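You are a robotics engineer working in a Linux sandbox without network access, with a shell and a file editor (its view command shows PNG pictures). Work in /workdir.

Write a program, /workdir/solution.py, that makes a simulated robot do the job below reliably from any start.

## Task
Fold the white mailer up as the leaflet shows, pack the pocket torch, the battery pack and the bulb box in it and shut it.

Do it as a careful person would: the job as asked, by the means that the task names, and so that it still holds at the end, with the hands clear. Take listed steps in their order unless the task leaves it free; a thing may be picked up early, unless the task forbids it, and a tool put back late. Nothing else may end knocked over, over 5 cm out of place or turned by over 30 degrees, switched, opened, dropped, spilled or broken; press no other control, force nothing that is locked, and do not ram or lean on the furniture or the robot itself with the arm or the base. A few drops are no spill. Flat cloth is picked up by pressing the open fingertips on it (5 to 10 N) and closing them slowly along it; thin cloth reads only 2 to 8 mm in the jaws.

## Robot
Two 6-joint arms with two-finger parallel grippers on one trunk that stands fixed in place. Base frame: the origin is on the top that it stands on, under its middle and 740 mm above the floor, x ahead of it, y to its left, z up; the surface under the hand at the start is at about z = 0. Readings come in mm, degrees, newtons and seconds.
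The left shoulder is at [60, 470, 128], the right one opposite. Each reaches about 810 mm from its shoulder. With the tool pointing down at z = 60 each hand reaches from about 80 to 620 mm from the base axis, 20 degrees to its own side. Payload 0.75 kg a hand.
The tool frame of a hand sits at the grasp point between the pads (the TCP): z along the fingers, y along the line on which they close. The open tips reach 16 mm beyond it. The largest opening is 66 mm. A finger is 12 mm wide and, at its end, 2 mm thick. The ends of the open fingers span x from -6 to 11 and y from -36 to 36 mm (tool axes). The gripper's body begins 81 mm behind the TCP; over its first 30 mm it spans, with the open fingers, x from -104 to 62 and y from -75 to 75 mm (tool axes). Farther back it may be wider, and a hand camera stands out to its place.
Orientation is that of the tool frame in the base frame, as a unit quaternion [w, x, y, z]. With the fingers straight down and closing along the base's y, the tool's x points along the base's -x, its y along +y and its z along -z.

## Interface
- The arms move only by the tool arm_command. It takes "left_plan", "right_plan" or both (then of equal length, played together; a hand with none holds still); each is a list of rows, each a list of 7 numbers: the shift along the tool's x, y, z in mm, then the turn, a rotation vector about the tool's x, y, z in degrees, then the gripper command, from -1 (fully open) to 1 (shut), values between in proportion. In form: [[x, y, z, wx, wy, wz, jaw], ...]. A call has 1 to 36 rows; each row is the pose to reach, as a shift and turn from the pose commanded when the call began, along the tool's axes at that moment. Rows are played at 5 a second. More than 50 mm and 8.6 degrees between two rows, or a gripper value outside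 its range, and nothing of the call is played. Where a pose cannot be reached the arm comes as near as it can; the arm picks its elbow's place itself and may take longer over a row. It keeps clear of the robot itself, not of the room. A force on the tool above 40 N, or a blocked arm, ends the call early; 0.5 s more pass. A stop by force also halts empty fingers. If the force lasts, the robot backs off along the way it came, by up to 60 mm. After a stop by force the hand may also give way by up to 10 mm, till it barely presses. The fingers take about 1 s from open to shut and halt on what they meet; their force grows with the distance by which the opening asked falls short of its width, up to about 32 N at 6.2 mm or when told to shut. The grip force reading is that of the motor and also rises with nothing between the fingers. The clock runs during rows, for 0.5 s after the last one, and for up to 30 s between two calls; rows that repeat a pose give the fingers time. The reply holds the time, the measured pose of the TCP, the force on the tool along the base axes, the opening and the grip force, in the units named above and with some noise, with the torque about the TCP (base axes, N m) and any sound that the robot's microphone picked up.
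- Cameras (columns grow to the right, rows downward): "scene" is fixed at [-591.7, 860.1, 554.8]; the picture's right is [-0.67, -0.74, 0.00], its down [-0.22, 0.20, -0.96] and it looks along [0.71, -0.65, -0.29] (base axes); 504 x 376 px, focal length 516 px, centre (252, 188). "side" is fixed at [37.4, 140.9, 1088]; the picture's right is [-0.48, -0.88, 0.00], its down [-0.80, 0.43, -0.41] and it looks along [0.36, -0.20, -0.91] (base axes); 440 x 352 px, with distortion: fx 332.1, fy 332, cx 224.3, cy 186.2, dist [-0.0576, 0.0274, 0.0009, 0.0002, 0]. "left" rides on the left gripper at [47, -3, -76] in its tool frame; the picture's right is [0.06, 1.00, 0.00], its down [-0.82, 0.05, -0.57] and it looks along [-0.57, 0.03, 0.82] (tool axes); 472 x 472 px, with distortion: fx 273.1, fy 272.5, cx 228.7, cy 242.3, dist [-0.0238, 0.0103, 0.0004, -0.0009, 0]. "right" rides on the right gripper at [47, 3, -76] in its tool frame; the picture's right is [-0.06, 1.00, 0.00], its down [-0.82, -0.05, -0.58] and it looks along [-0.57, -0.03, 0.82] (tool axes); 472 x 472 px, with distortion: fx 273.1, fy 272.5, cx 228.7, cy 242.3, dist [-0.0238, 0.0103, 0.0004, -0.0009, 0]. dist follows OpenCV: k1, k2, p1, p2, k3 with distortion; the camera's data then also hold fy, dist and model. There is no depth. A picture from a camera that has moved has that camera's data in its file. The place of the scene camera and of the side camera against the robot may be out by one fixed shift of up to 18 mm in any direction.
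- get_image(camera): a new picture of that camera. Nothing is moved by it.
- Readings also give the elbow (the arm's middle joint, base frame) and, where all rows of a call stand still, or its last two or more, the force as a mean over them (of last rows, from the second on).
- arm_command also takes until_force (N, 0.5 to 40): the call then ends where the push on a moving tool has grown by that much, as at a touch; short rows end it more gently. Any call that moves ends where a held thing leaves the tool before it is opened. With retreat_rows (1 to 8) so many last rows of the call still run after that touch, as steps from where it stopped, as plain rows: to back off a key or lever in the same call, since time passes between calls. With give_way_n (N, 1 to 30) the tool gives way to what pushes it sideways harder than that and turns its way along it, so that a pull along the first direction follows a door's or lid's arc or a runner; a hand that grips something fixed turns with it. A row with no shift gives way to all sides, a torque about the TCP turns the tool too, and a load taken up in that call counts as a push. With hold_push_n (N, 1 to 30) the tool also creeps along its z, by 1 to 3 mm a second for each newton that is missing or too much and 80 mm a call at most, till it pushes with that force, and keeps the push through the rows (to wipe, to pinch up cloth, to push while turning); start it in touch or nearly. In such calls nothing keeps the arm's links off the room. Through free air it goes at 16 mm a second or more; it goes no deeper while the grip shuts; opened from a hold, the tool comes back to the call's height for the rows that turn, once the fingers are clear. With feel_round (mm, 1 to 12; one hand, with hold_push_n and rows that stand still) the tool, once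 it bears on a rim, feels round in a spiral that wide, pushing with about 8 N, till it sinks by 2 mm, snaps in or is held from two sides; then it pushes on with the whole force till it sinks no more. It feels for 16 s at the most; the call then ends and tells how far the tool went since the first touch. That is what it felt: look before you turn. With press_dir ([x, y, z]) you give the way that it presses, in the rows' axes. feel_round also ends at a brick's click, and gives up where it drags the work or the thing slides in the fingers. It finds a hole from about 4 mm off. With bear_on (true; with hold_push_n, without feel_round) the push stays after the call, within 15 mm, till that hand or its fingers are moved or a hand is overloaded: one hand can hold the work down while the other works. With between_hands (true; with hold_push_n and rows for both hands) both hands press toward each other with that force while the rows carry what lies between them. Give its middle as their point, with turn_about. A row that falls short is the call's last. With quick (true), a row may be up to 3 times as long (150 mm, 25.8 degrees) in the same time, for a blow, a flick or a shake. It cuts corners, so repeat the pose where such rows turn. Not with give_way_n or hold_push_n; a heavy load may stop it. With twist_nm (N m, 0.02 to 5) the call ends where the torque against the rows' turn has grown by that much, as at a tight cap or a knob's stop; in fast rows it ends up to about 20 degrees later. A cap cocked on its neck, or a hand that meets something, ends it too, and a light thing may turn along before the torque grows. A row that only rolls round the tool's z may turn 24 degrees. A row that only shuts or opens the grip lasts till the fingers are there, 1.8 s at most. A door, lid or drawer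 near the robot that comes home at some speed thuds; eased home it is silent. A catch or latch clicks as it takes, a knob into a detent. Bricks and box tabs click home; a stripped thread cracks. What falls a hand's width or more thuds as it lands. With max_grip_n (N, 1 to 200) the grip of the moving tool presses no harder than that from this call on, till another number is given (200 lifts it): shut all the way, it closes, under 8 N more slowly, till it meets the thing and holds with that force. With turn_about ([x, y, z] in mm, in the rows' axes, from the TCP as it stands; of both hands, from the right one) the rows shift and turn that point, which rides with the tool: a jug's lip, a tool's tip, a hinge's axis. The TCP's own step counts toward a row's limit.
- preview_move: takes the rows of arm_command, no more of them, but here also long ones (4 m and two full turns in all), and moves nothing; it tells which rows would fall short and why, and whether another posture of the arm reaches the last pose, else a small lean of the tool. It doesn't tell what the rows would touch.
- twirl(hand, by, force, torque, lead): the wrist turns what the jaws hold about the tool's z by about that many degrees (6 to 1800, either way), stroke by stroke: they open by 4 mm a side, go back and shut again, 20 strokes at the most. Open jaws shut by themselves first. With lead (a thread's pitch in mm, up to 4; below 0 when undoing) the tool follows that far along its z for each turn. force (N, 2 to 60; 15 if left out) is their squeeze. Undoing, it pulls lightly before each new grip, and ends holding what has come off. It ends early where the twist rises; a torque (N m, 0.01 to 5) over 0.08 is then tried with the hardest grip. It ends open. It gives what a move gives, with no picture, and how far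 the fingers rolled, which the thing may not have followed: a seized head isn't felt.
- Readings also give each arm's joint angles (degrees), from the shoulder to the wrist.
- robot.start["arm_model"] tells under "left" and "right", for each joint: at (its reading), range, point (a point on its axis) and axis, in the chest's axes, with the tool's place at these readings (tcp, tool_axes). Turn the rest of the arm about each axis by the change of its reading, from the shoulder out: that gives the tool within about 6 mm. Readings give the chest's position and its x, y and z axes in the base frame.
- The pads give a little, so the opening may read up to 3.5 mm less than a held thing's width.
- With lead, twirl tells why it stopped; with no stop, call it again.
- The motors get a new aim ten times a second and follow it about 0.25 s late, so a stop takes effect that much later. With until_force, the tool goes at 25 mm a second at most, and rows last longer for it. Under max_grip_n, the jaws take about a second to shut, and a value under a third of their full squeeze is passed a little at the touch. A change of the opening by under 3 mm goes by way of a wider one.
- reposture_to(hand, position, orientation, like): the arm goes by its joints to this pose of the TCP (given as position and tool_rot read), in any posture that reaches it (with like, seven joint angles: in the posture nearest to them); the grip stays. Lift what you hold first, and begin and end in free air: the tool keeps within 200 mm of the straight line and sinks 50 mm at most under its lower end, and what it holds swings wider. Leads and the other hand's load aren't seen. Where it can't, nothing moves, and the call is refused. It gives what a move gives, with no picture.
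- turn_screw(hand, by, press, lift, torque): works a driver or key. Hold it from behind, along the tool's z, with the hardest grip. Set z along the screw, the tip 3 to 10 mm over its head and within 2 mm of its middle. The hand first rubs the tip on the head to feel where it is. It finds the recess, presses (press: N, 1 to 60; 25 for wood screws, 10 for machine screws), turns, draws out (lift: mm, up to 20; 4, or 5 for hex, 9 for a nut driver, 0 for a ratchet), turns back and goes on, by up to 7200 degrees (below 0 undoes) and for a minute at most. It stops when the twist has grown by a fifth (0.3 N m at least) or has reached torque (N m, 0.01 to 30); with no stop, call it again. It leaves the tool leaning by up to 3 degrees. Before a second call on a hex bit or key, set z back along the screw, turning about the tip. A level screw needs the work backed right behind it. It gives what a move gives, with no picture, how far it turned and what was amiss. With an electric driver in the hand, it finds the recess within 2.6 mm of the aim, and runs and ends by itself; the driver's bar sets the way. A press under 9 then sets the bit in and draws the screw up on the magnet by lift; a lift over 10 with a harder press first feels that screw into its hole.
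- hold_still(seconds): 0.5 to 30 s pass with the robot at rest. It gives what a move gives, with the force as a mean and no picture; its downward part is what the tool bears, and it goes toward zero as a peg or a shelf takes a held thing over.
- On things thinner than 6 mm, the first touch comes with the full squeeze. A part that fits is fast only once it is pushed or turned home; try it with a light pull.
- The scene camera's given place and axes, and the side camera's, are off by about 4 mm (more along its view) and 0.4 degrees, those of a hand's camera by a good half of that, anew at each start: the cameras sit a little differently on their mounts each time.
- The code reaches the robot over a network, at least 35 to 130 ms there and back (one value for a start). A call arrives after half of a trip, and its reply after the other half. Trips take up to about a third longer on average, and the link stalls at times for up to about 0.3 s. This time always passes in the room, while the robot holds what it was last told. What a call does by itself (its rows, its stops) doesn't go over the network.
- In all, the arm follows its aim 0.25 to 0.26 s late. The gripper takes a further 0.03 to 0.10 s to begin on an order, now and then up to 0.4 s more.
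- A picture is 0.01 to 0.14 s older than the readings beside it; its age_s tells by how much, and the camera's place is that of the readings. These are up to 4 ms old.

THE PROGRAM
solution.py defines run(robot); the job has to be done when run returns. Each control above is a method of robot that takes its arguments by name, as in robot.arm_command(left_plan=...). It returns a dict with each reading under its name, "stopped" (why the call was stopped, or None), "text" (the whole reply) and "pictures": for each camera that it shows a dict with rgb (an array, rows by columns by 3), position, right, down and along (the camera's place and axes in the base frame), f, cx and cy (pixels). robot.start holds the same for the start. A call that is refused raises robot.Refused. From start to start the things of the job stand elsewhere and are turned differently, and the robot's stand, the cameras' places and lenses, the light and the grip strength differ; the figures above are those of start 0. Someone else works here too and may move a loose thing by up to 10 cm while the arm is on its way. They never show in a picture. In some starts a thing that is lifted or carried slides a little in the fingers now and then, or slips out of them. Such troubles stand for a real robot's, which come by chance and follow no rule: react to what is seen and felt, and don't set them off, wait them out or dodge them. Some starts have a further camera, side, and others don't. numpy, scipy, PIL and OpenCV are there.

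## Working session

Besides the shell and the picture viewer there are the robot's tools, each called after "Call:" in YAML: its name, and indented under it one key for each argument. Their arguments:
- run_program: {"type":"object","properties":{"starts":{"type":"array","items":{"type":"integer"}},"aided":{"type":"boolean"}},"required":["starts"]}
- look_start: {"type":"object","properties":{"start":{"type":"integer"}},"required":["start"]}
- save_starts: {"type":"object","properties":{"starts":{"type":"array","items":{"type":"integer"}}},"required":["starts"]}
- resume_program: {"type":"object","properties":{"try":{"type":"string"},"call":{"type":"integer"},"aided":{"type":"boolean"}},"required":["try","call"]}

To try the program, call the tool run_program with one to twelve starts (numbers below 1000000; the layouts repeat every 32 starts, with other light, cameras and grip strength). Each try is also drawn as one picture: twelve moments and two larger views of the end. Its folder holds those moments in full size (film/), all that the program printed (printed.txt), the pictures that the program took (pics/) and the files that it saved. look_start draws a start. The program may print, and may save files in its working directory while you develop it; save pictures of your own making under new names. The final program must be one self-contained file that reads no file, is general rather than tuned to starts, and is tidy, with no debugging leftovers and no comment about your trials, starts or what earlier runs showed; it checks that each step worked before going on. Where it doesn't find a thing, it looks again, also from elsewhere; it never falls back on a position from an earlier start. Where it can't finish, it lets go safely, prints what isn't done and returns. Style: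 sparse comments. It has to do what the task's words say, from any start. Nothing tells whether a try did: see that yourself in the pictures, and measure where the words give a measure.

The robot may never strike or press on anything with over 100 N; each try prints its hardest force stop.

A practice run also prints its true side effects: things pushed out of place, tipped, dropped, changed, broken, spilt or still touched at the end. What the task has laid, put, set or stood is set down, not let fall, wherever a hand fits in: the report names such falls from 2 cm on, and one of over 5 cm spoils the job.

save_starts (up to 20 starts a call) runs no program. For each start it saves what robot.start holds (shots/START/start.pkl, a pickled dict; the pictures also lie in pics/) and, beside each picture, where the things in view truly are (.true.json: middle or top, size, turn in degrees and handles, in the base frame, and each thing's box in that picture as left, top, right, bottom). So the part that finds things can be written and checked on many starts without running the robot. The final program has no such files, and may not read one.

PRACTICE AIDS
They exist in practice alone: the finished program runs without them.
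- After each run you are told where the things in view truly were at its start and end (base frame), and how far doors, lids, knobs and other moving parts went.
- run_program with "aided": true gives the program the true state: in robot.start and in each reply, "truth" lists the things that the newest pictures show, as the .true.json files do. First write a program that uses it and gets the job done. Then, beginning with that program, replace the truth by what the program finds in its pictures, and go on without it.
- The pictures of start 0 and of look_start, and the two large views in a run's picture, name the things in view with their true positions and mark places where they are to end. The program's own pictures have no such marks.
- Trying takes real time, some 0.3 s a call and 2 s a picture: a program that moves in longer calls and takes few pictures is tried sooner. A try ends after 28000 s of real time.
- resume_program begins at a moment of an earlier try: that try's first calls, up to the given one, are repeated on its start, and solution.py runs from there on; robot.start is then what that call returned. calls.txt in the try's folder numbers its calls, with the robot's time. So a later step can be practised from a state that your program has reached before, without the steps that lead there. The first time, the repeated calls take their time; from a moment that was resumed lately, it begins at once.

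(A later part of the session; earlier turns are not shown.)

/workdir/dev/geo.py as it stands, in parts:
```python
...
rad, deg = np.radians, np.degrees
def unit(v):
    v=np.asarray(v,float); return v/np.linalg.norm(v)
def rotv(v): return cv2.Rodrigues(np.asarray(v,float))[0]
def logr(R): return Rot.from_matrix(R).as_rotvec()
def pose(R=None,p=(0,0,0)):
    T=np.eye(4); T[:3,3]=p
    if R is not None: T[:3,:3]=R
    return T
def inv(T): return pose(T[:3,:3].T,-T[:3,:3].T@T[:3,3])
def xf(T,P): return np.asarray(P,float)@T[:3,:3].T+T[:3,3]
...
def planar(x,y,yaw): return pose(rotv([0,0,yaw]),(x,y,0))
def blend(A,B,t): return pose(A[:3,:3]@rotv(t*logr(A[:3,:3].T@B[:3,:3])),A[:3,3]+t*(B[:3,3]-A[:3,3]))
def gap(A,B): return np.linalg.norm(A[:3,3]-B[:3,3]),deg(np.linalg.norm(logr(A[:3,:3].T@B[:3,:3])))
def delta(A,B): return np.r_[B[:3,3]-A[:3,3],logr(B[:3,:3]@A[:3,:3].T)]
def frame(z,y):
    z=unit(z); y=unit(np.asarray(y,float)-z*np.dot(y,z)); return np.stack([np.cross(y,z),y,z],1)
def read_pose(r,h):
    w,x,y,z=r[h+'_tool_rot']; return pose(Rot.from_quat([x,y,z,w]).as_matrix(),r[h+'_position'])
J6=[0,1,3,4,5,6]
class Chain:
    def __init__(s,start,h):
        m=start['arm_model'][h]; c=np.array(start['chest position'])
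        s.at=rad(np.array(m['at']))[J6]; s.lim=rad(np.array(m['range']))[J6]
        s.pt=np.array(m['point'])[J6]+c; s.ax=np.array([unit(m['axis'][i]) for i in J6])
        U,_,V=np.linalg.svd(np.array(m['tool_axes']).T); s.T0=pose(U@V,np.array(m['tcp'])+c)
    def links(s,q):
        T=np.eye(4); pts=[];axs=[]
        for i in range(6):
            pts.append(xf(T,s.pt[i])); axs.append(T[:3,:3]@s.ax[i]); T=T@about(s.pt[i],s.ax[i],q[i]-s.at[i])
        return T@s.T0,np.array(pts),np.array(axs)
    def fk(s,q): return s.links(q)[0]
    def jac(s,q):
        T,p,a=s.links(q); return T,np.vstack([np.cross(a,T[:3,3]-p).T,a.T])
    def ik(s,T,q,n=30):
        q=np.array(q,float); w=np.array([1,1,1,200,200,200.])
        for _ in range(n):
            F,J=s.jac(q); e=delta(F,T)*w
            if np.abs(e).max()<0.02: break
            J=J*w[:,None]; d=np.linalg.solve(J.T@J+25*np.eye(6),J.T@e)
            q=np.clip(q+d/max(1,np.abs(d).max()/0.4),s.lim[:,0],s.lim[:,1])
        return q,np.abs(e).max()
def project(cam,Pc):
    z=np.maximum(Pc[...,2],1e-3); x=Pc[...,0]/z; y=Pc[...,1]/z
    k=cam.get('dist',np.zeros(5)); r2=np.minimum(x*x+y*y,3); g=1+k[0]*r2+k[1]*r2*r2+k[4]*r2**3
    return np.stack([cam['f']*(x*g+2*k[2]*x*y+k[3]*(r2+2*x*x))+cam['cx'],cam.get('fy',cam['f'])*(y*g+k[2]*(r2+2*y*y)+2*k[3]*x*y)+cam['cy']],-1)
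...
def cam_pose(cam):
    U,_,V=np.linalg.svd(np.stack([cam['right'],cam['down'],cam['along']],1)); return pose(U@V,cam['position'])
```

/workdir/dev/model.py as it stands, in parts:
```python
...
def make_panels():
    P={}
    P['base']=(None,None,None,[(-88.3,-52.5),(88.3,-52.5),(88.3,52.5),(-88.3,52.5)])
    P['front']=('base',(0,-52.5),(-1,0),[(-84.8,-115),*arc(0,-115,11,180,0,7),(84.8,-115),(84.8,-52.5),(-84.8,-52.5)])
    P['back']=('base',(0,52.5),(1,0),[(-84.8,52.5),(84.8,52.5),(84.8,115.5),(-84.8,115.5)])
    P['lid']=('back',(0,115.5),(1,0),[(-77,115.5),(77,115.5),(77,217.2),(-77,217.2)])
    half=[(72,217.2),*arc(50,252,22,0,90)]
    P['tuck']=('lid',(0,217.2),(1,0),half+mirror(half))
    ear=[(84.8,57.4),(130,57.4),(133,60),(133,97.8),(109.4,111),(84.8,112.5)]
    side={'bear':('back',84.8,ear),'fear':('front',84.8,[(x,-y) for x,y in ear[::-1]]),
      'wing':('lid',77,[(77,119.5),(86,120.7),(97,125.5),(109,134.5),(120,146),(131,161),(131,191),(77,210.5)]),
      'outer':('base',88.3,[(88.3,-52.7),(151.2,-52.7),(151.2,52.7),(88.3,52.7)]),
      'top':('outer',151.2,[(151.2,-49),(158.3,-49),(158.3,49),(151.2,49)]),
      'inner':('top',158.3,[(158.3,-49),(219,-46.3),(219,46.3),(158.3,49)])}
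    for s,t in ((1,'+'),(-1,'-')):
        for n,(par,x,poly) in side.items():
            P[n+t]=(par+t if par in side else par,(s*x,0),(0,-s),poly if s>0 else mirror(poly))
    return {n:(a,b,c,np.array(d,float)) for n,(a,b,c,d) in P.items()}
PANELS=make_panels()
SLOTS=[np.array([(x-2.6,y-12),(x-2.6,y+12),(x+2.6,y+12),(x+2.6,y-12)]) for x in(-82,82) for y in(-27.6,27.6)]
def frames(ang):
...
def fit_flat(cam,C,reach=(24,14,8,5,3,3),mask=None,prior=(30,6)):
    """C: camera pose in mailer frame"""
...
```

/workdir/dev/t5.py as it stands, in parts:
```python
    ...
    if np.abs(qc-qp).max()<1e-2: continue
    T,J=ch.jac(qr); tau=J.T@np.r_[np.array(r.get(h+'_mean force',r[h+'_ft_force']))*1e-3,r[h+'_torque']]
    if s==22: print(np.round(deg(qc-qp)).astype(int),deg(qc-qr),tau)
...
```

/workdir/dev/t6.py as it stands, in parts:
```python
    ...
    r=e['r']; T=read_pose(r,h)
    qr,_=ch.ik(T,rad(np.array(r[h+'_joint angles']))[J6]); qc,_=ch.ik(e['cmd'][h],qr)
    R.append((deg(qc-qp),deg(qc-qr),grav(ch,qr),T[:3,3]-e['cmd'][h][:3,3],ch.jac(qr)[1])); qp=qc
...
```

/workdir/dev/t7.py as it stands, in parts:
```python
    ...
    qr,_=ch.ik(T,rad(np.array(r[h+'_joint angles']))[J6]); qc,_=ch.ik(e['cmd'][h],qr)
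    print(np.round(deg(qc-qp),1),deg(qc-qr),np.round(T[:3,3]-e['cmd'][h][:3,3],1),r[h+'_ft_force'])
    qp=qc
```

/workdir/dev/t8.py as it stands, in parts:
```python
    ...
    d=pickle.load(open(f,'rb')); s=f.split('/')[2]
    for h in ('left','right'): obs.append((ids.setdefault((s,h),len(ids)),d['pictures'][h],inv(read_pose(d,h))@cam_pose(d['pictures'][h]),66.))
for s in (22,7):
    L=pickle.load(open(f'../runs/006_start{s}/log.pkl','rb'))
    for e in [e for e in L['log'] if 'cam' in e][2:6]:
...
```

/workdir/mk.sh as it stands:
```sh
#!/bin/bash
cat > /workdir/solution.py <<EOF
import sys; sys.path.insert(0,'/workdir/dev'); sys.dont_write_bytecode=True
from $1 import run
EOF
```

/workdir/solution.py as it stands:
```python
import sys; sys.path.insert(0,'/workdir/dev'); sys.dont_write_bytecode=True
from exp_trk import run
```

```bash
cd /workdir/dev; python3 - <<'E'
import re
s=open('model.py').read()
s=s.replace("ear=[(84.8,57.4),(130,57.4),(133,60),(133,97.8),(109.4,111),(84.8,112.5)]","ear=[(85,56.3),(130,56.3),(133,59.5),(133,97.3),(109,111),(85,113.2)]")
s=s.replace("(88.3,-52.7),(151.2,-52.7),(151.2,52.7),(88.3,52.7)","(88.3,-53.2),(151.3,-53.2),(151.3,53.2),(88.3,53.2)")
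s=s.replace("(77,119.5),(86,120.7),(97,125.5),(109,134.5),(120,146),(131,161),(131,191)","(77,118.4),(86,119.5),(97,124.4),(109,133.8),(120,145.8),(130.8,161),(130.8,191)")
s=s.replace("[(x-2.6,y-12),(x-2.6,y+12),(x+2.6,y+12),(x+2.6,y-12)]) for x in(-82,82)","[(x-2.3,y-11.5),(x-2.3,y+11.5),(x+2.3,y+11.5),(x+2.3,y-11.5)]) for x in(-81.7,81.7)")
s=s.replace("84.8","85")
open('model.py','w').write(s)
E
cat > core.py <<'E'
import pickle,time
from model import *
from scipy.optimize import least_squares
np.set_printoptions(suppress=True,precision=1,linewidth=200)
HANDS=('left','right')
TIP=np.array([4.,0,16])
DRAG=rad([.33,.57,.42,.18,.1,.3])
FINGER=np.array([[19.8,14.8,-29.7],[9,.25,16.2],[-.7,-.35,15.3],[-20.1,6.05,-24.2]])
class Trouble(Exception): pass
def aim(az,tilt,roll=0):
    a=rad(az); out=np.array([np.cos(a),np.sin(a),0]); side=np.cross([0,0,1],out)
    return frame(out*np.sin(rad(tilt))-np.array([0,0,np.cos(rad(tilt))]),side)@rotv([0,0,rad(roll)])
def at(R,p,tip=TIP): return pose(R,np.asarray(p,float)-R@tip)
def finger_shift(cam,X,width,g):
    P=[];T=[]
    for sg in (-1,1):
        f=(FINGER+[0,width/2,0])*[1,sg,1]
        for k,ts in ((0,np.linspace(.3,.93,8)),(1,[.3,.5,.7]),(2,np.linspace(.07,.9,8))):
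            for t in ts: P.append(f[k]+(f[k+1]-f[k])*t); T.append(unit(f[k+1]-f[k])*sg)
    P=np.array(P);T=np.array(T); I=inv(X); D=np.zeros(3); g=gaussian_filter(g.astype(np.float32),.7)
    for R in (22,14,8,4,3):
        uv=project(cam,xf(I,P-D)); t=project(cam,xf(I,P+T-D))-uv; t/=np.linalg.norm(t,axis=1)[:,None]; n=np.c_[-t[:,1],t[:,0]]
        s=np.arange(-R-1,R+1.01,.25); S=uv[:,None]+n[:,None]*s[:,None]; pr=map_coordinates(g,[S[...,1],S[...,0]],order=1,mode='nearest')
        d=(pr[:,8:]-pr[:,:-8])*np.sign(np.median(pr[:,-1]-pr[:,0]))*(np.minimum(pr[:,8:],pr[:,:-8])<110)
        tgt=(uv*n).sum(1)+s[4:-4][d.argmax(1)]; ok=d.max(1)>20
        D=least_squares(lambda D:np.r_[((project(cam,xf(I,P-D))*n).sum(1)-tgt)*ok,D/2.5],D,loss='cauchy',f_scale=R/5).x
    return D
class Arm(Chain):
    def __init__(s,start,h):
        super().__init__(start,h); s.h=h; s.off=np.zeros(6); s.jaw=-1.; s.way=np.zeros(6); s.bias=np.zeros(6)
        s.X0=inv(read_pose(start,h))@cam_pose(start['pictures'][h]); s.X=s.X0; s.shift=np.zeros(3)
        s.read(start); s.want=s.q.copy(); s.cmd=s.fk(s.q+s.sag(s.q)); s.lost=True
    def read(s,r):
        s.q=s.ik(read_pose(r,s.h),rad(np.array(r[s.h+'_joint angles']))[J6])[0]
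        s.force=np.array(r.get(s.h+'_mean force',r[s.h+'_ft_force'])); s.width=r[s.h+'_width']
    def sag(s,q):
        T,p,a=s.links(q)
        coms=[(1,.3*p[1]+.7*p[2],.8),(2,(p[2]+p[3])/2,.32),(3,(p[3]+p[4])/2,.41),(4,(p[4]+p[5])/2,.12),(5,xf(T,[-10,0,-95]),.7)]
        g=np.array([sum(np.cross(c-p[i],[0,0,-9.81e-3*m])@a[i] for k,c,m in coms if k>=i) for i in range(6)])
        return -rad([0,.152,.147,.9,.45,0])*g+s.bias
    @property
    def T(s): return s.fk(s.q+s.off)
    @property
    def goal(s): return s.fk(s.want+s.off)
    @property
    def tip(s): return xf(s.T,TIP)
    def solve(s,T,q=None):
        q,e=s.ik(T,(s.want if q is None else q)+s.off)
        if e>1: raise Trouble(f'{s.h} hand cannot reach {T[:3,3]}')
        return q-s.off
    def line(s,poses,mm=12,dg=4):
        Q=[s.want]; A=s.goal
        for B in poses:
            d,a=gap(A,B); n=int(max(1,np.ceil(d/mm),np.ceil(a/dg)))
            for i in range(n): Q.append(s.solve(blend(A,B,(i+1)/n),Q[-1]))
            A=B
        return Q[1:]
    def swing(s,T,speed=1):
        q=s.solve(T); n=int(np.ceil(max(1,(deg(np.abs(q-s.want))/[4,4,4,6,6,7]).max()/speed)))
        while True:
            Q=[s.want+(q-s.want)*i/n for i in range(n+1)]; F=[s.fk(k) for k in Q]
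            if all(gap(a,b)[1]<7.4 and gap(a,b)[0]<38*speed for a,b in zip(F,F[1:])): return Q[1:]
            n+=1
    def command(s,q):
        s.way=np.clip(s.way+(q-s.want)/rad(.1),-1,1); s.want=q
        return s.fk(q+s.sag(q)+DRAG*s.way)
class Bot:
    def __init__(s,robot):
        s.robot=robot; s.r=robot.start; s.log=[]; s.arm={h:Arm(robot.start,h) for h in HANDS}; s.L,s.R=s.arm.values()
        s.M=None; s.views=[]; s.places=[]; s.note=''
    def rec(s,r,**k):
        if 'clock' in r:
            s.r=r
            for a in s.arm.values(): a.read(r)
        s.log.append(dict(r=r,note=s.note,M=s.M,arms={h:dict(q=a.q,want=a.want,off=a.off,X=a.X,T=a.T,width=a.width) for h,a in s.arm.items()},**k))
    def sync(s,a,T):
        q=a.solve(T); a.way=np.sign(q-a.q); a.want=q; a.cmd=a.command(q); x,y,z,w=map(float,Rot.from_matrix(a.cmd[:3,:3]).as_quat())
        s.rec(s.robot.reposture_to(hand=a.h,position=a.cmd[:3,3].tolist(),orientation=[w,x,y,z],like=np.insert(deg(q),2,0).tolist())); a.lost=False
    def play(s,paths,jaws={},hold=0,**kw):
        n=max(map(len,paths.values()))+hold
        for a,j in jaws.items(): a.jaw=j
        C={a:[a.command(q) for q in list(Q)+[Q[-1]]*(n-len(Q))] for a,Q in paths.items()}
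        rows={a:[] for a in C}
        for i in range(n):
            prev={a:(C[a][i-1] if i else a.cmd) for a in C}
            m=int(max(max(np.ceil(gap(prev[a],C[a][i])[0]/49),np.ceil(gap(prev[a],C[a][i])[1]/8.4),1) for a in C))
            for a in C: rows[a]+=[blend(prev[a],C[a][i],(k+1)/m) for k in range(m)]
        for i in range(0,len(rows[a]),36):
            plans={}
            for a,P in rows.items():
                plans[a.h+'_plan']=[[*D[:3,3].tolist(),*deg(logr(D[:3,:3])).tolist(),a.jaw] for D in inv(a.cmd)@np.array(P[i:i+36])]; a.cmd=P[i:i+36][-1]
            r=s.robot.arm_command(**plans,**kw); s.rec(r)
            if r['stopped'] or 'out of reach' in r['text'] or 'short by' in r['text']:
                print('STOP',r['stopped'],[l for l in r['text'].split('\n') if 'short' in l])
                for a in C: a.want=a.q.copy(); a.cmd=a.fk(a.q); a.lost=True
                return False
        return True
    def settle(s,*arms,tol=1.2,n=2):
        for _ in range(n):
            todo=[a for a in arms if np.linalg.norm(a.tip-xf(a.goal,TIP))>tol]
            if not todo: break
            for a in todo:
                e=a.want-a.q; big=np.abs(e)>rad(.06)
                a.bias+=e*big*(e*a.way>0)+e*big*(e*a.way<0)*.5; a.way=np.where(big,np.sign(e),a.way)
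            s.play({a:[a.want] for a in todo},hold=1)
    def move(s,goals,jaws={},hold=0,mm=12,dg=4,**kw):
        return s.play({a:a.line(P if isinstance(P,list) else [P],mm,dg) for a,P in goals.items()},jaws,hold,**kw)
    def swing(s,goals,jaws={},hold=0,speed=1): return s.play({a:a.swing(T,speed) for a,T in goals.items()},jaws,hold)
    def grip(s,jaws,rows=5): return s.play({a:[a.want] for a in jaws},jaws,rows-1)
    def snap(s,c):
        r=s.robot.get_image(camera=c); s.rec(r,cam=c); return r['pictures'][c]
    def eye(s,a,cam):
        q=a.ik(cam_pose(cam)@inv(a.X0),a.q)[0]
        return q,a.fk(q+a.off)@a.X
    def view(s,a,reach=(40,30,20,14,8,5,3,3)):
        cam=s.snap(a.h); q,C=s.eye(a,cam); C,info=fit_flat(cam,inv(s.M)@C,reach)
        if info['n']>90 and info['frac']>.6:
            cov=np.linalg.inv(info['A'])*4+np.diag([.4**2]*3+[rad(.1)**2]*3)
            s.views.append((a,q,C,np.linalg.inv(np.linalg.cholesky(cov)),len(s.places)-1,cam))
        else: print('poor view',a.h,info['n'],info['frac'])
    def place(s,M): s.M=M; s.places.append(M)
    def calibrate(s):
        for a in s.arm.values():
            cams=[v[5] for v in s.views if v[0] is a]
            if cams: a.shift=finger_shift(cams[0],a.X0,66,np.max([c['rgb'][...,1] for c in cams],0))
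        sig=np.r_[np.tile(np.r_[rad([1,.6,.6,2,1.2,3]),[.5]*3,rad([.25]*3)],2),np.tile([20,20,.1],len(s.places))]
        def put(x):
            x=x*sig
            for a,v in zip(s.arm.values(),x[:24].reshape(2,12)): a.off=v[:6]; a.X=pose(None,a.shift+v[6:9])@a.X0@pose(rotv(v[9:]))
            return [M@planar(*v) for M,v in zip(s.places,x[24:].reshape(-1,3))]
        def res(x):
            Ms=put(x)
            return np.r_[np.concatenate([W@delta(C,inv(Ms[k])@a.fk(q+a.off)@a.X) for a,q,C,W,k,_ in s.views]),x]
        f=least_squares(res,np.zeros(len(sig)),loss='soft_l1',f_scale=2,max_nfev=12); s.places=put(f.x); s.M=s.places[-1]
        return f.cost
    def save(s): pickle.dump(dict(start=s.robot.start,log=s.log),open('log.pkl','wb'))
E
cat > dbg.py <<'E'
from core import *
NM={'front wall':'front','back wall':'back','lid':'lid','tuck flap':'tuck'}
for a,t in (('left','-'),('right','+')):
    NM.update({f'{a} back ear':'bear'+t,f'{a} front ear':'fear'+t,f'{a} lid wing':'wing'+t,f'{a} outer wall':'outer'+t,f'{a} wall top':'top'+t,f'{a} inner wall':'inner'+t})
def truth(r,name='white mailer'):
    t=[t for t in r.get('truth',[]) if t['name']==name]; return t[0] if t else None
def tangles(r): return {NM[t['name'][13:]]:t['now'] for t in r.get('truth',[]) if t['name'][13:] in NM}
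def tpose(r):
    m=truth(r); return planar(*m['centre'][:2],rad(m['yaw'])) if m else None
def say(b,tag,*arms):
    r=b.log[-1]['r']; m=truth(r); I=inv(b.M)
    o=f'{len(b.log):3d} {tag}: '+' '.join(f'{k}={v:.0f}' for k,v in sorted(tangles(r).items()) if abs(v)>1.5)
    if m: o+=f" M={xf(I,m['centre'])} {(m['yaw']-deg(np.arctan2(b.M[1,0],b.M[0,0]))+180)%360-180:.0f} t{m['tilt']}"
    for a in arms: o+=f' | {a.h[0]} {xf(I,a.tip)} e{I[:3,:3]@(a.tip-xf(a.goal,TIP))} F{I[:3,:3]@a.force}'
    snd=[l for l in r['text'].split('\n') if not l.startswith(('left_','right_','chest','clock','taken')) and 'joints allow' not in l]
    print(o,*snd)
def cal(b):
    b.place(tpose(b.robot.start)); c=xf(b.M,[0,20,0]); L,R=b.L,b.R
    b.sync(L,at(aim(-60,25),[280,130,160])); b.sync(R,at(aim(60,15),[280,-260,160]))
    for (dl,l),(dr,r) in ((([30,170,110],(-70,35,0)),([20,-110,110],(70,15,0))),(([0,150,80],(-100,35,50)),([30,-90,90],(40,20,50))),(([50,150,90],(-40,40,-60)),([30,-90,90],(110,20,-60))),(([60,200,120],(-90,20,-20)),([60,-120,130],(90,5,20)))):
        b.swing({L:at(aim(*l),c+dl),R:at(aim(*r),c+dr)},hold=2); b.view(L); b.view(R)
    t=time.process_time(); c=b.calibrate(); print('cal',round(c),len(b.views),b.M[:2,3],deg(np.arctan2(b.M[1,0],b.M[0,0])).round(1),deg(L.off),deg(R.off),round(time.process_time()-t,1))
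E
cat > exp1.py <<'E'
from dbg import *
def run(robot):
    b=Bot(robot); L,R=b.L,b.R
    try:
        cal(b); M=b.M
        RH=aim(180,25,0); RL=aim(0,40,90)
        b.swing({R:M@at(RH,[-20,0,30]),L:M@at(RL,[-232,0,25])},{R:1,L:1}); b.settle(L,R); say(b,'above',L,R)
        for z in (6,3,0,-3,-6):
            b.move({R:M@at(RH,[-20,0,z+3]),L:M@at(RL,[-232,0,z])},hold=1); say(b,f'z{z}',L,R)
        b.move({L:M@at(RL,[-232,0,-2])}); b.snap('left')
        for x in (-224,-219,-215,-211):
            b.move({L:M@at(RL,[x,0,-1])},hold=1); say(b,f'x{x}',L,R)
        b.snap('left')
        for a in (3,6,10,20,30,45,60):
            b.move({L:M@at(RL,[-88.3-123*np.cos(rad(a)),0,123*np.sin(rad(a))])},mm=5,hold=1); say(b,f'a{a}',L,R)
            if a in (10,30,60): b.snap('left'); b.snap('scene')
        b.move({L:M@at(RL,[-240,0,120])},hold=5); b.snap('left'); say(b,'off',L,R)
        b.rec(robot.hold_still(seconds=10)); b.snap('scene'); say(b,'10s')
    finally: b.save()
E
cat > sheet.py <<'E'
import sys,pickle,glob
from model import *
run=sorted(glob.glob('/workdir/runs/'+sys.argv[1]+'*'))[-1]; L=pickle.load(open(run+'/log.pkl','rb'))
E=[(i+1,e) for i,e in enumerate(L['log']) if 'cam' in e]
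sel=eval('E'+sys.argv[2]) if sys.argv[2][0]=='[' else [x for x in E if str(x[0]) in sys.argv[2].split(',')]
w=int(sys.argv[3]) if len(sys.argv)>3 else 400; nc=int(sys.argv[4]) if len(sys.argv)>4 else 4
ims=[]
for i,e in sel:
    cam=e['r']['pictures'][e['cam']]; im=cam['rgb']
    if e['cam'] in('left','right'): im=im[::-1,::-1]
    elif e['M'] is not None:
        c=xf(inv(cam_pose(cam)),xf(e['M'],[0,20,60])); u=project(cam,c); r=int(cam['f']*260/c[2]); im=cv2.getRectSubPix(np.ascontiguousarray(im),(2*r,2*r),tuple(map(float,u)))
    im=cv2.resize(im,(w,w),interpolation=cv2.INTER_CUBIC); cv2.putText(im,f"{i} {e['cam']} {e['note']}",(4,16),0,.55,(255,0,0),1); ims.append(im)
while len(ims)%nc: ims.append(ims[0]*0)
cv2.imwrite('/workdir/pics/a.png',np.vstack([np.hstack(ims[i:i+nc]) for i in range(0,len(ims),nc)])[...,::-1])
E
cd ..; ./mk.sh exp1
```

```text
(no output)
```

Call:
run_program:
  starts: [22]
  aided: true

```text
start 22: the program crashed; ended at 17 s after 11 calls; force stops 0; side effects: none; picture: runs/008_start22/film.png
truly, at the start (base frame, mm): white mailer middle [209.0, -131.0, 2.0], turned -94.0 degrees; pocket torch middle [409.0, 81.0, 9.0], turned 174.0 degrees; white mailer inside top [213.0, -131.0, 3.0], turned -94.0 degrees; battery pack middle [303.0, -429.0, 8.0], turned 161.0 degrees; bulb box middle [581.0, -428.0, 8.0], turned 178.0 degrees; lens disc middle [408.0, 435.0, 9.0], turned -90.0 degrees; reflector cup middle [328.0, 435.0, 12.0], turned -90.0 degrees; driver block middle [503.0, 440.0, 13.0], turned -90.0 degrees; lens disc middle [408.0, 360.0, 9.0], turned -90.0 degrees; alloy thumb nut middle [483.0, 380.0, 9.0], turned 90.0 degrees; reflector cup middle [328.0, 360.0, 12.0], turned -90.0 degrees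; lamp module middle [258.0, 435.0, 8.0], turned -90.0 degrees; lamp module middle [258.0, 360.0, 8.0], turned -90.0 degrees; lens disc middle [408.0, 285.0, 9.0], turned -90.0 degrees; alloy thumb nut middle [533.0, 335.0, 9.0], turned 90.0 degrees; reflector cup middle [328.0, 285.0, 12.0], turned -90.0 degrees
truly, at the end (base frame, mm): white mailer middle [209.0, -131.0, 2.0], turned -94.0 degrees; pocket torch middle [409.0, 81.0, 9.0], turned 174.0 degrees; white mailer inside top [213.0, -131.0, 3.0], turned -94.0 degrees; battery pack middle [303.0, -429.0, 8.0], turned 161.0 degrees; bulb box middle [581.0, -428.0, 8.0], turned 178.0 degrees; white mailer right back ear middle [284.0, -244.0, 2.0], turned to 0.0 degrees (shut 90.0, open 0.0); white mailer left wall top middle [219.0, 24.0, 2.0], turned to 0.0 degrees (shut 90.0, open 0.0); white mailer left inner wall middle [221.0, 58.0, 2.0], turned to 0.0 degrees (shut 90.0, open 0.0); white mailer left back ear middle [298.0, -29.0, 2.0], turned to 0.0 degrees (shut 90.0, open 0.0); white mailer right outer wall middle [201.0, -251.0, 2.0], turned to -0.0 degrees (shut 90.0, open 0.0); white mailer left outer wall middle [217.0, -11.0, 2.0], turned to -0.0 degrees (shut 90.0, open 0.0); white mailer right wall top middle [199.0, -286.0, 2.0], turned to 0.0 degrees (shut 90.0, open 0.0); white mailer back wall middle [293.0, -137.0, 2.0], turned to -0.0 degrees (shut 90.0, open 0.0); white mailer right lid wing middle [368.0, -242.0, 2.0], turned to 0.0 degrees (shut 90.0, open 0.0); white mailer right inner wall middle [196.0, -320.0, 2.0], turned to 0.0 degrees (shut 90.0, open 0.0); white mailer left lid wing middle [381.0, -42.0, 2.0], turned to 0.0 degrees (shut 90.0, open 0.0)
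truly, parts that move: white mailer left inner wall turns from 90 (shut) to 0 (open) degrees: 0 at the start, 0 to 0 on the way, 0 at the end; white mailer left wall top turns from 90 (shut) to 0 (open) degrees: 0 at the start, 0 to 0 on the way, 0 at the end; white mailer left outer wall turns from 90 (shut) to 0 (open) degrees: -0 at the start, -0 to -0 on the way, -0 at the end; white mailer left back ear turns from 90 (shut) to 0 (open) degrees: 0 at the start, 0 to 0 on the way, 0 at the end; white mailer left lid wing turns from 90 (shut) to 0 (open) degrees: 0 at the start, 0 to 0 on the way, 0 at the end; white mailer left front ear turns from 90 (shut) to 0 (open) degrees: -0 at the start, -0 to -0 on the way, -0 at the end; white mailer right back ear turns from 90 (shut) to 0 (open) degrees: 0 at the start, 0 to 0 on the way, 0 at the end; white mailer right outer wall turns from 90 (shut) to 0 (open) degrees: -0 at the start, -0 to -0 on the way, -0 at the end
Traceback (most recent call last):
  File "/workdir/dev/exp1.py", line 5, in run
    cal(b); M=b.M
    ~~~^^^
  File "/workdir/dev/dbg.py", line 21, in cal
    b.swing({L:at(aim(*l),c+dl),R:at(aim(*r),c+dr)},hold=2); b.view(L); b.view(R)
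    ~~~~~~~^^^^^^^^^^^^^^^^^^^^^^^^^^^^^^^^^^^^^^^^^^^^^^^^
  File "/workdir/dev/core.py", line 108, in swing
    def swing(s,goals,jaws={},hold=0,speed=1): return s.play({a:a.swing(T,speed) for a,T in goals.items()},jaws,hold)
                                                                ~~~~~~~^^^^^^^^^
  File "/workdir/dev/core.py", line 59, in swing
    q=s.solve(T); n=int(np.ceil(max(1,(deg(np.abs(q-s.want))/[4,4,4,6,6,7]).max()/speed)))
  File "/workdir/dev/core.py", line 49, in solve
    if e>1: raise Trouble(f'{s.h} hand cannot reach {T[:3,3]}')
            ^^^^^^^^^^^^^^^^^^^^^^^^^^^^^^^^^^^^^^^^^^^^^^^^^^^
core.Trouble: left hand cannot reach [290.3  69.5 136.3]
```

```bash
cd /workdir/dev; cat ../runs/008*/printed.txt; python3 sheet.py 008 '[8:]'
```

```text
Traceback (most recent call last):
  File "/workdir/dev/exp1.py", line 5, in run
    cal(b); M=b.M
    ~~~^^^
  File "/workdir/dev/dbg.py", line 21, in cal
    b.swing({L:at(aim(*l),c+dl),R:at(aim(*r),c+dr)},hold=2); b.view(L); b.view(R)
    ~~~~~~~^^^^^^^^^^^^^^^^^^^^^^^^^^^^^^^^^^^^^^^^^^^^^^^^
  File "/workdir/dev/core.py", line 108, in swing
    def swing(s,goals,jaws={},hold=0,speed=1): return s.play({a:a.swing(T,speed) for a,T in goals.items()},jaws,hold)
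                                                                ~~~~~~~^^^^^^^^^
  File "/workdir/dev/core.py", line 59, in swing
    q=s.solve(T); n=int(np.ceil(max(1,(deg(np.abs(q-s.want))/[4,4,4,6,6,7]).max()/speed)))
  File "/workdir/dev/core.py", line 49, in solve
    if e>1: raise Trouble(f'{s.h} hand cannot reach {T[:3,3]}')
            ^^^^^^^^^^^^^^^^^^^^^^^^^^^^^^^^^^^^^^^^^^^^^^^^^^^
core.Trouble: left hand cannot reach [290.3  69.5 136.3]Traceback (most recent call last):
  File "/workdir/dev/sheet.py", line 15, in <module>
    cv2.imwrite('/workdir/pics/a.png',np.vstack([np.hstack(ims[i:i+nc]) for i in range(0,len(ims),nc)])[...,::-1])
                                      ~~~~~~~~~^^^^^^^^^^^^^^^^^^^^^^^^^^^^^^^^^^^^^^^^^^^^^^^^^^^^^^^^
    return _nx.concatenate(arrs, 0, dtype=dtype, casting=casting)
           ~~~~~~~~~~~~~~~^^^^^^^^^^^^^^^^^^^^^^^^^^^^^^^^^^^^^^^
ValueError: need at least one array to concatenate
```

View /workdir/pics/a.png

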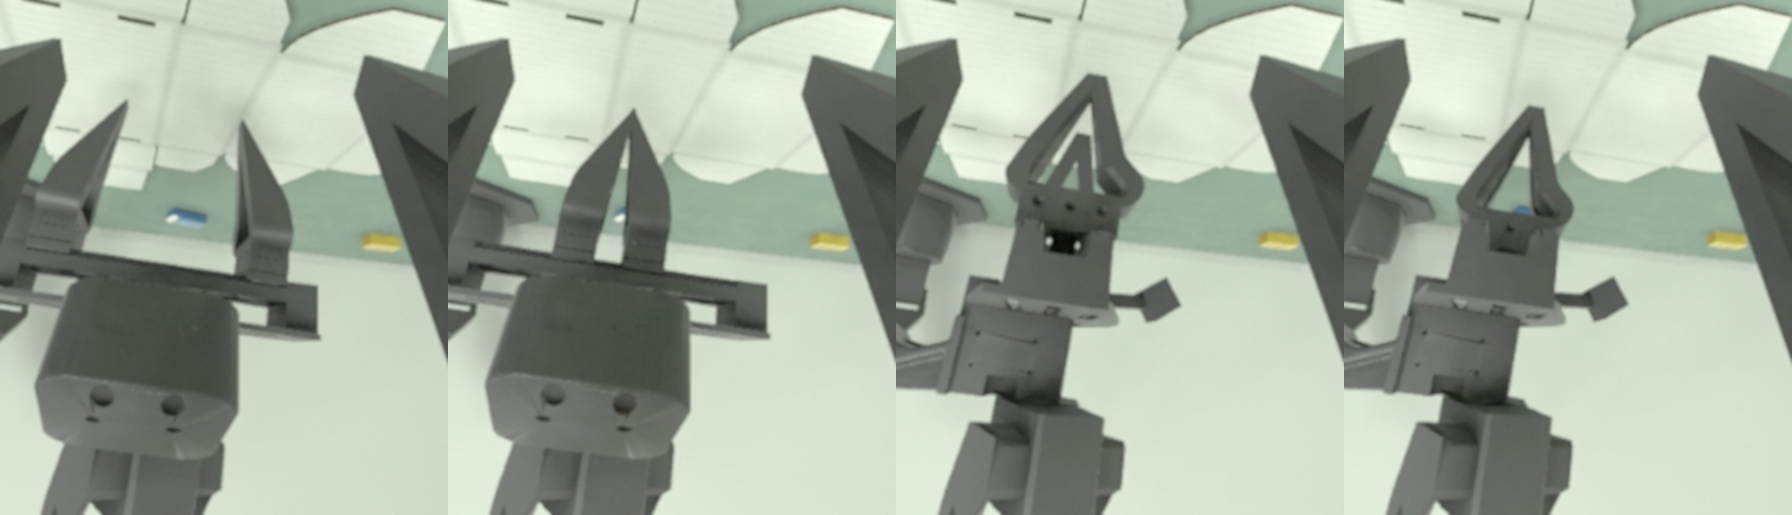

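```bash
cd /workdir/dev; python3 - <<'E'
s=open('geo.py').read()
a=s.index('class Chain:'); b=s.index('def project')
s=s[:a]+'''def Rz(a): return np.array([[np.cos(a),-np.sin(a),0],[np.sin(a),np.cos(a),0],[0,0,1]])
def Ry(a): return np.array([[np.cos(a),0,np.sin(a)],[0,1,0],[-np.sin(a),0,np.cos(a)]])
def wrap(a): return (a+np.pi)%(2*np.pi)-np.pi
class Chain:
    UPPER=np.array([59.55,0,300.]); FORE=300.; HAND=199.7
    def __init__(s,start,h):
        m=start['arm_model'][h]
        s.at=rad(np.array(m['at']))[J6]; s.lim=rad(np.array(m['range']))[J6]
        s.root=np.array(m['point'][1])+np.round(start['chest position']); s.sg=np.sign(m['axis'][0][2])
    def links(s,q):
        A=Rz(s.sg*q[0]); B=A@Ry(q[1]); C=B@Ry(q[2]); D=C@Rz(s.sg*q[3]); E=D@Ry(q[4]); R=E@Rz(s.sg*q[5])
        e=s.root+B@s.UPPER; w=e+C[:,2]*s.FORE
        return pose(R,w+R[:,2]*s.HAND),np.array([s.root,s.root,e,e+C[:,2]*200,w,w+R[:,2]*105]),np.array([s.sg*A[:,2],A[:,1],A[:,1],s.sg*C[:,2],D[:,1],s.sg*R[:,2]])
    def fk(s,q): return s.links(q)[0]
    def jac(s,q):
        T,p,a=s.links(q); return T,np.vstack([np.cross(a,T[:3,3]-p).T,a.T])
    def ik(s,T,near):
        w=T[:3,3]-T[:3,2]*s.HAND-s.root; az=np.arctan2(w[1],w[0]); d=np.linalg.norm(w); u=np.linalg.norm(s.UPPER); lean=np.arctan2(s.UPPER[0],s.UPPER[2])
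        bend=np.arccos(np.clip((d*d-u*u-s.FORE**2)/(2*u*s.FORE),-1,1))
        q2=np.arccos(w[2]/d)-np.arctan2(s.FORE*np.sin(bend),u+s.FORE*np.cos(bend))-lean; q3=bend+lean
        W=(Rz(az)@Ry(q2+q3)).T@T[:3,:3]; q5=np.arccos(np.clip(W[2,2],-1,1)); q4=np.arctan2(W[1,2],W[0,2]); q6=np.arctan2(W[2,1],-W[2,0])
        opts=[np.array([s.sg*az,q2,q3,wrap(s.sg*q4+k*np.pi),q5*(1-2*k),wrap(s.sg*q6+k*np.pi)]) for k in (0,1)]
        over=lambda q:deg(np.maximum(q-s.lim[:,1],s.lim[:,0]-q).clip(0).sum())
        q=min(opts,key=lambda q:abs(q[3]-near[3])+abs(q[4]-near[4]))
        return q,max(0,d-u-s.FORE+3)+over(q)
'''+s[b:]
open('geo.py','w').write(s)
E
cat > fake.py <<'E'
import pickle,sys,importlib,os
from core import *
import dbg
class Fake:
    class Refused(Exception): pass
    def __init__(s,n):
        import json
        s.start=pickle.load(open(f'/workdir/shots/{n}/start.pkl','rb')); s.start['truth']=json.load(open(f'/workdir/shots/{n}/pics/000_side.true.json'))['things']
        s.a={h:Arm(s.start,h) for h in HANDS}; s.t=0; s.n=0; s.warn=set()
    def reply(s):
        r=dict(s.start,pictures={},clock=s.t,text='',truth=[]); s.n+=1
        for h,a in s.a.items():
            q=a.ik(a.cmd,a.q)[0]; a.q=q; q=q-a.sag(q)-DRAG*a.way; T=a.fk(q); x,y,z,w=Rot.from_matrix(T[:3,:3]).as_quat()
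            r[h+'_position']=T[:3,3]; r[h+'_tool_rot']=[w,x,y,z]; r[h+'_joint angles']=list(np.insert(deg(q),2,0)); r[h+'_width']=33*(1-a.jaw)
        return r
    def step(s,a,T):
        q,e=a.ik(T,a.q); a.way=np.clip(a.way+(q-a.q)/DRAG,-1,1)
        for bad,m in ((e>1,'reach'),(abs(q[4])<rad(10),'singular'),(q[1]<rad(-16),'shoulder back'),(np.abs(q-a.q).max()>rad(16),'fast')):
            if bad and (s.n,a.h,m) not in s.warn: s.warn.add((s.n,a.h,m)); print('   WARN',s.n+1,a.h,m,deg(q))
        a.q=q; a.cmd=T
    def arm_command(s,**k):
        for h,a in s.a.items():
            P=k.get(h+'_plan')
            if P:
                assert len(P)<=36; T0=a.cmd; n=len(P)
                for row in P: s.step(a,T0@pose(rotv(rad(row[3:6])),row[:3])); a.jaw=row[6]
        s.t+=n*.2+.6; return s.reply()
    def reposture_to(s,hand,position,orientation,like):
        w,x,y,z=orientation; a=s.a[hand]; a.cmd=pose(Rot.from_quat([x,y,z,w]).as_matrix(),position); a.q=a.ik(a.cmd,rad(np.array(like))[J6])[0]; s.t+=2; return s.reply()
    def hold_still(s,seconds): s.t+=seconds; return s.reply()
    def get_image(s,camera): s.n+=1; return dict(pictures={camera:s.start['pictures'][camera]},text='',stopped=None)
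if __name__=='__main__':
    os.chdir('/tmp'); Bot.view=lambda s,a,**k:s.snap(a.h); Bot.calibrate=lambda s:0; dbg.say=lambda *a:None
    f=Fake(int(sys.argv[2])); importlib.import_module(sys.argv[1]).run(f); print('time',round(f.t),'calls',f.n)
E
python3 - <<'E'
import pickle
from core import *
L=pickle.load(open('../runs/007_start22/log.pkl','rb'))
for h in HANDS:
    ch=Chain(L['start'],h); D=[]
    for e in L['log'][:45]:
        r=e['r']; q=rad(np.array(r[h+'_joint angles']))[J6]; D.append(np.r_[delta(ch.fk(q),read_pose(r,h))[:3],deg(ch.ik(read_pose(r,h),q)[0]-q)])
    print(np.round(np.mean(D,0),2).tolist(),np.round(np.std(D,0),2).tolist())
E
python3 fake.py exp1 22
```

```text
[0.0, -0.05, 0.08, -0.0, -0.01, 0.01, 0.02, -0.02, 0.01] [0.27, 0.21, 0.27, 0.05, 0.04, 0.05, 0.09, 0.08, 0.1]
[0.08, 0.06, 0.05, -0.01, -0.01, 0.01, 0.01, -0.04, 0.03] [0.21, 0.24, 0.24, 0.04, 0.04, 0.06, 0.09, 0.08, 0.1]
   WARN 3 right shoulder back [ 42.7 -17.9 123.2   6.4  60.6 -23.7]
   WARN 6 right shoulder back [ 47.1 -16.7 129.2   6.3  53.3 -20.2]
cal 0 0 [ 209. -131.] -94.0 [0. 0. 0. 0. 0. 0.] [0. 0. 0. 0. 0. 0.] 0.0Traceback (most recent call last):
  File "/workdir/dev/fake.py", line 34, in <module>
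    f=Fake(int(sys.argv[2])); importlib.import_module(sys.argv[1]).run(f); print('time',round(f.t),'calls',f.n)
                              ~~~~~~~~~~~~~~~~~~~~~~~~~~~~~~~~~~~~~~~~^^^
  File "/workdir/dev/exp1.py", line 15, in run
    b.move({L:M@at(RL,[-88.3-123*np.cos(rad(a)),0,123*np.sin(rad(a))])},mm=5,hold=1); say(b,f'a{a}',L,R)
    ~~~~~~^^^^^^^^^^^^^^^^^^^^^^^^^^^^^^^^^^^^^^^^^^^^^^^^^^^^^^^^^^^^^^^^^^^^^^^^^^
  File "/workdir/dev/core.py", line 107, in move
    return s.play({a:a.line(P if isinstance(P,list) else [P],mm,dg) for a,P in goals.items()},jaws,hold,**kw)
                     ~~~~~~^^^^^^^^^^^^^^^^^^^^^^^^^^^^^^^^^^^^^^^^
  File "/workdir/dev/core.py", line 55, in line
    for i in range(n): Q.append(s.solve(blend(A,B,(i+1)/n),Q[-1]))
                                ~~~~~~~^^^^^^^^^^^^^^^^^^^^^^^^^^
  File "/workdir/dev/core.py", line 49, in solve
    if e>1: raise Trouble(f'{s.h} hand cannot reach {T[:3,3]}')
            ^^^^^^^^^^^^^^^^^^^^^^^^^^^^^^^^^^^^^^^^^^^^^^^^^^^
core.Trouble: left hand cannot reach [219.9  82.9  54.3]
```

```bash
cd /workdir/dev; sed -i 's/RL=aim(0,40,90)/RL=aim(0,18,90)/' exp1.py; sed -i 's/\[280,-260,160\]/[300,-200,140]/; s/(\[20,-110,110\],(70,15,0))/([40,-80,100],(70,10,0))/; s/(\[30,-90,90\],(40,20,50))/([50,-60,90],(40,15,50))/;s/(\[30,-90,90\],(110,20,-60))/([50,-60,90],(110,20,-60))/' dbg.py; python3 fake.py exp1 22
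```

```text
cal 0 0 [ 209. -131.] -94.0 [0. 0. 0. 0. 0. 0.] [0. 0. 0. 0. 0. 0.] 0.0
time 62 calls 44
```

Call:
run_program:
  starts: [22]
  aided: true

```text
start 22: the program ran to its end; ended at 64 s after 45 calls; force stops 0; side effects: mailer is still touched; picture: runs/009_start22/film.png
truly, at the start (base frame, mm): white mailer middle [209.0, -131.0, 2.0], turned -94.0 degrees; pocket torch middle [409.0, 81.0, 9.0], turned 174.0 degrees; white mailer inside top [213.0, -131.0, 3.0], turned -94.0 degrees; battery pack middle [303.0, -429.0, 8.0], turned 161.0 degrees; bulb box middle [581.0, -428.0, 8.0], turned 178.0 degrees; lens disc middle [408.0, 435.0, 9.0], turned -90.0 degrees; reflector cup middle [328.0, 435.0, 12.0], turned -90.0 degrees; driver block middle [503.0, 440.0, 13.0], turned -90.0 degrees; lens disc middle [408.0, 360.0, 9.0], turned -90.0 degrees; alloy thumb nut middle [483.0, 380.0, 9.0], turned 90.0 degrees; reflector cup middle [328.0, 360.0, 12.0], turned -90.0 degrees; lamp module middle [258.0, 435.0, 8.0], turned -90.0 degrees; lamp module middle [258.0, 360.0, 8.0], turned -90.0 degrees; lens disc middle [408.0, 285.0, 9.0], turned -90.0 degrees; alloy thumb nut middle [533.0, 335.0, 9.0], turned 90.0 degrees; reflector cup middle [328.0, 285.0, 12.0], turned -90.0 degrees
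truly, at the end (base frame, mm): white mailer middle [211.0, -129.0, 2.0], turned -94.0 degrees; pocket torch middle [409.0, 81.0, 9.0], turned 174.0 degrees; white mailer inside top [215.0, -129.0, 3.0], turned -94.0 degrees; battery pack middle [303.0, -429.0, 8.0], turned 161.0 degrees; bulb box middle [581.0, -428.0, 8.0], turned 178.0 degrees; white mailer front wall middle [127.0, -123.0, 2.0], turned to 0.2 degrees (shut 90.0, open 0.0); white mailer back wall middle [294.0, -135.0, 2.0], turned to 0.0 degrees (shut 90.0, open 0.0); white mailer left outer wall middle [220.0, -9.0, 2.0], turned to 0.1 degrees (shut 90.0, open 0.0); white mailer left front ear middle [136.0, -15.0, 2.0], turned to 0.0 degrees (shut 90.0, open 0.0); white mailer left back ear middle [301.0, -28.0, 2.0], turned to 0.0 degrees (shut 90.0, open 0.0); white mailer left wall top middle [222.0, 25.0, 2.0], turned to -0.1 degrees (shut 90.0, open 0.0); white mailer right outer wall middle [201.0, -249.0, 2.0], turned to 0.0 degrees (shut 90.0, open 0.0); white mailer left inner wall middle [225.0, 60.0, 2.0], turned to -0.0 degrees (shut 90.0, open 0.0); white mailer right front ear middle [120.0, -230.0, 2.0], turned to 0.0 degrees (shut 90.0, open 0.0); white mailer right back ear middle [285.0, -243.0, 2.0], turned to 0.0 degrees (shut 90.0, open 0.0); white mailer lid middle [377.0, -142.0, 2.0], turned to -0.0 degrees (shut 90.0, open 0.0)
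truly, parts that move: white mailer left inner wall turns from 90 (shut) to 0 (open) degrees: 0 at the start, -0.3 to 6.3 on the way, -0 at the end; white mailer left wall top turns from 90 (shut) to 0 (open) degrees: 0 at the start, -0.2 to 6.2 on the way, -0.1 at the end; white mailer left outer wall turns from 90 (shut) to 0 (open) degrees: -0 at the start, -0 to 2.2 on the way, 0.1 at the end; white mailer left back ear turns from 90 (shut) to 0 (open) degrees: 0 at the start, 0 to 0 on the way, 0 at the end; white mailer left lid wing turns from 90 (shut) to 0 (open) degrees: 0 at the start, 0 to 0 on the way, 0 at the end; white mailer left front ear turns from 90 (shut) to 0 (open) degrees: -0 at the start, -0 to -0 on the way, 0 at the end; white mailer right back ear turns from 90 (shut) to 0 (open) degrees: 0 at the start, 0 to 0 on the way, 0 at the end; white mailer back wall turns from 90 (shut) to 0 (open) degrees: -0 at the start, -0 to -0 on the way, 0 at the end
.2   5.8] e[-0.3 -0.2 -0.2] F[-0.7  0.7  2.1]
 19 z0:  M=[-1.8 -2.1  2. ] -1 t0 | l [-231.8   -0.3    0.7] e[ 0.2 -0.3  0.7] F[-2.8  0.2 10.5] | r [-21.5  -0.4   4.7] e[-1.5 -0.4  1.7] F[0.3 0.1 6.5]
 20 z-3:  M=[-2.8 -2.2  2. ] -1 t0 | l [-231.8   -0.3    0.7] e[ 0.2 -0.3  3.7] F[-6.1 -0.6 15.5] | r [-22.6   0.1   4.6] e[-2.6  0.1  4.6] F[ 3.1 -0.1 10. ]
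 21 z-6:  M=[-3.9 -1.2  2. ] -1 t0 | l [-231.8   -0.3    0.6] e[ 0.2 -0.3  6.6] F[-9.7 -2.9 21.5] | r [-24.1   0.8   4.2] e[-4.1  0.8  7.2] F[ 4.9 -0.9 15.1]
 24 x-224:  M=[-4.9 -1.3  2. ] -1 t0 | l [-227.     0.4    0.8] e[-3.   0.4  1.8] F[-10.9  -4.3   8.5] | r [-24.2   0.8   4.2] e[-4.2  0.8  7.2] F[ 5.3 -1.1 16.4]
 25 x-219:  M=[-4.9 -1.3  2. ] -1 t0 | l [-223.8    1.2    0.7] e[-4.8  1.2  1.7] F[-15.4  -5.   11.6] | r [-24.2   0.8   4.2] e[-4.2  0.8  7.2] F[ 4.6 -0.9 16.6]
 26 x-215:  M=[-3.9 -1.2  2. ] -1 t0 | l [-223.3    2.1    0.7] e[-8.3  2.1  1.7] F[-21.1  -6.4  14.9] | r [-24.1   0.9   4.2] e[-4.1  0.9  7.2] F[ 6.9 -1.1 17. ]
 27 x-211:  M=[-2.9 -1.2  2. ] -1 t0 | l [-221.5    3.8    0.7] e[-10.5   3.8   1.7] F[-23.8  -5.9  17.5] | r [-23.4   1.3   4.4] e[-3.4  1.3  7.4] F[ 9.3 -0.6 17.3]
 29 a3:  M=[-1.9 -1.1  2. ] -1 t0 | l [-221.3    3.9    1.4] e[-10.1   3.9  -5. ] F[-9.2 -1.  -3.2] | r [-23.3   1.4   4.4] e[-3.3  1.4  7.4] F[ 8.1 -1.4 17.3]
 30 a6: outer-=2 M=[-1.9 -1.1  2. ] -1 t0 | l [-221.4    4.1    6.4] e[-10.8   4.1  -6.5] F[-8.5  0.6 -4.2] | r [-23.3   1.4   4.4] e[-3.3  1.4  7.4] F[ 6.5 -0.6 17.1]
 31 a10: inner-=6 top-=6 M=[-1.9 -1.1  2. ] -1 t0 | l [-219.9    4.    14.7] e[-10.4   4.   -6.7] F[-9.1 -1.  -2.9] | r [-23.3   1.4   4.4] e[-3.3  1.4  7.4] F[ 6.1 -2.3 16.9]
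 34 a20:  M=[-2.9 -1.2  2. ] -1 t0 | l [-204.3    0.3   41.5] e[-0.5  0.3 -0.6] F[-1.7  1.  -3.8] | r [-23.4   1.5   4.4] e[-3.4  1.5  7.4] F[ 5.6 -1.6 17.2]
 35 a30:  M=[-2.9 -1.2  2. ] -1 t0 | l [-195.2    0.1   60.8] e[-0.4  0.1 -0.7] F[-0.5  0.9 -3.4] | r [-23.4   1.5   4.4] e[-3.4  1.5  7.4] F[ 5.7 -1.7 15.8]
 38 a45:  M=[-2.9 -1.2  2. ] -1 t0 | l [-176.    -0.1   86.3] e[-0.8 -0.1 -0.7] F[-5.8 -2.  -0.4] | r [-23.5   1.5   4.4] e[-3.5  1.5  7.4] F[ 5.7 -0.7 15.7]
 39 a60:  M=[-2.9 -1.2  2. ] -1 t0 | l [-149.7   -0.6  106. ] e[ 0.1 -0.6 -0.6] F[-6.3 -1.3 -1. ] | r [-23.6   1.5   4.4] e[-3.6  1.5  7.4] F[ 5.5 -0.7 15.8]
 43 off:  M=[-2.9 -1.2  2. ] -1 t0 | l [-240.1   -1.6  119.5] e[-0.1 -1.6 -0.5] F[ 5.2  2.1 -0. ] | r [-23.8   1.6   4.4] e[-3.8  1.6  7.4] F[ 5.6 -1.1 15.7]
 45 10s:  M=[-2.9 -0.2  2. ] -1 t0
```

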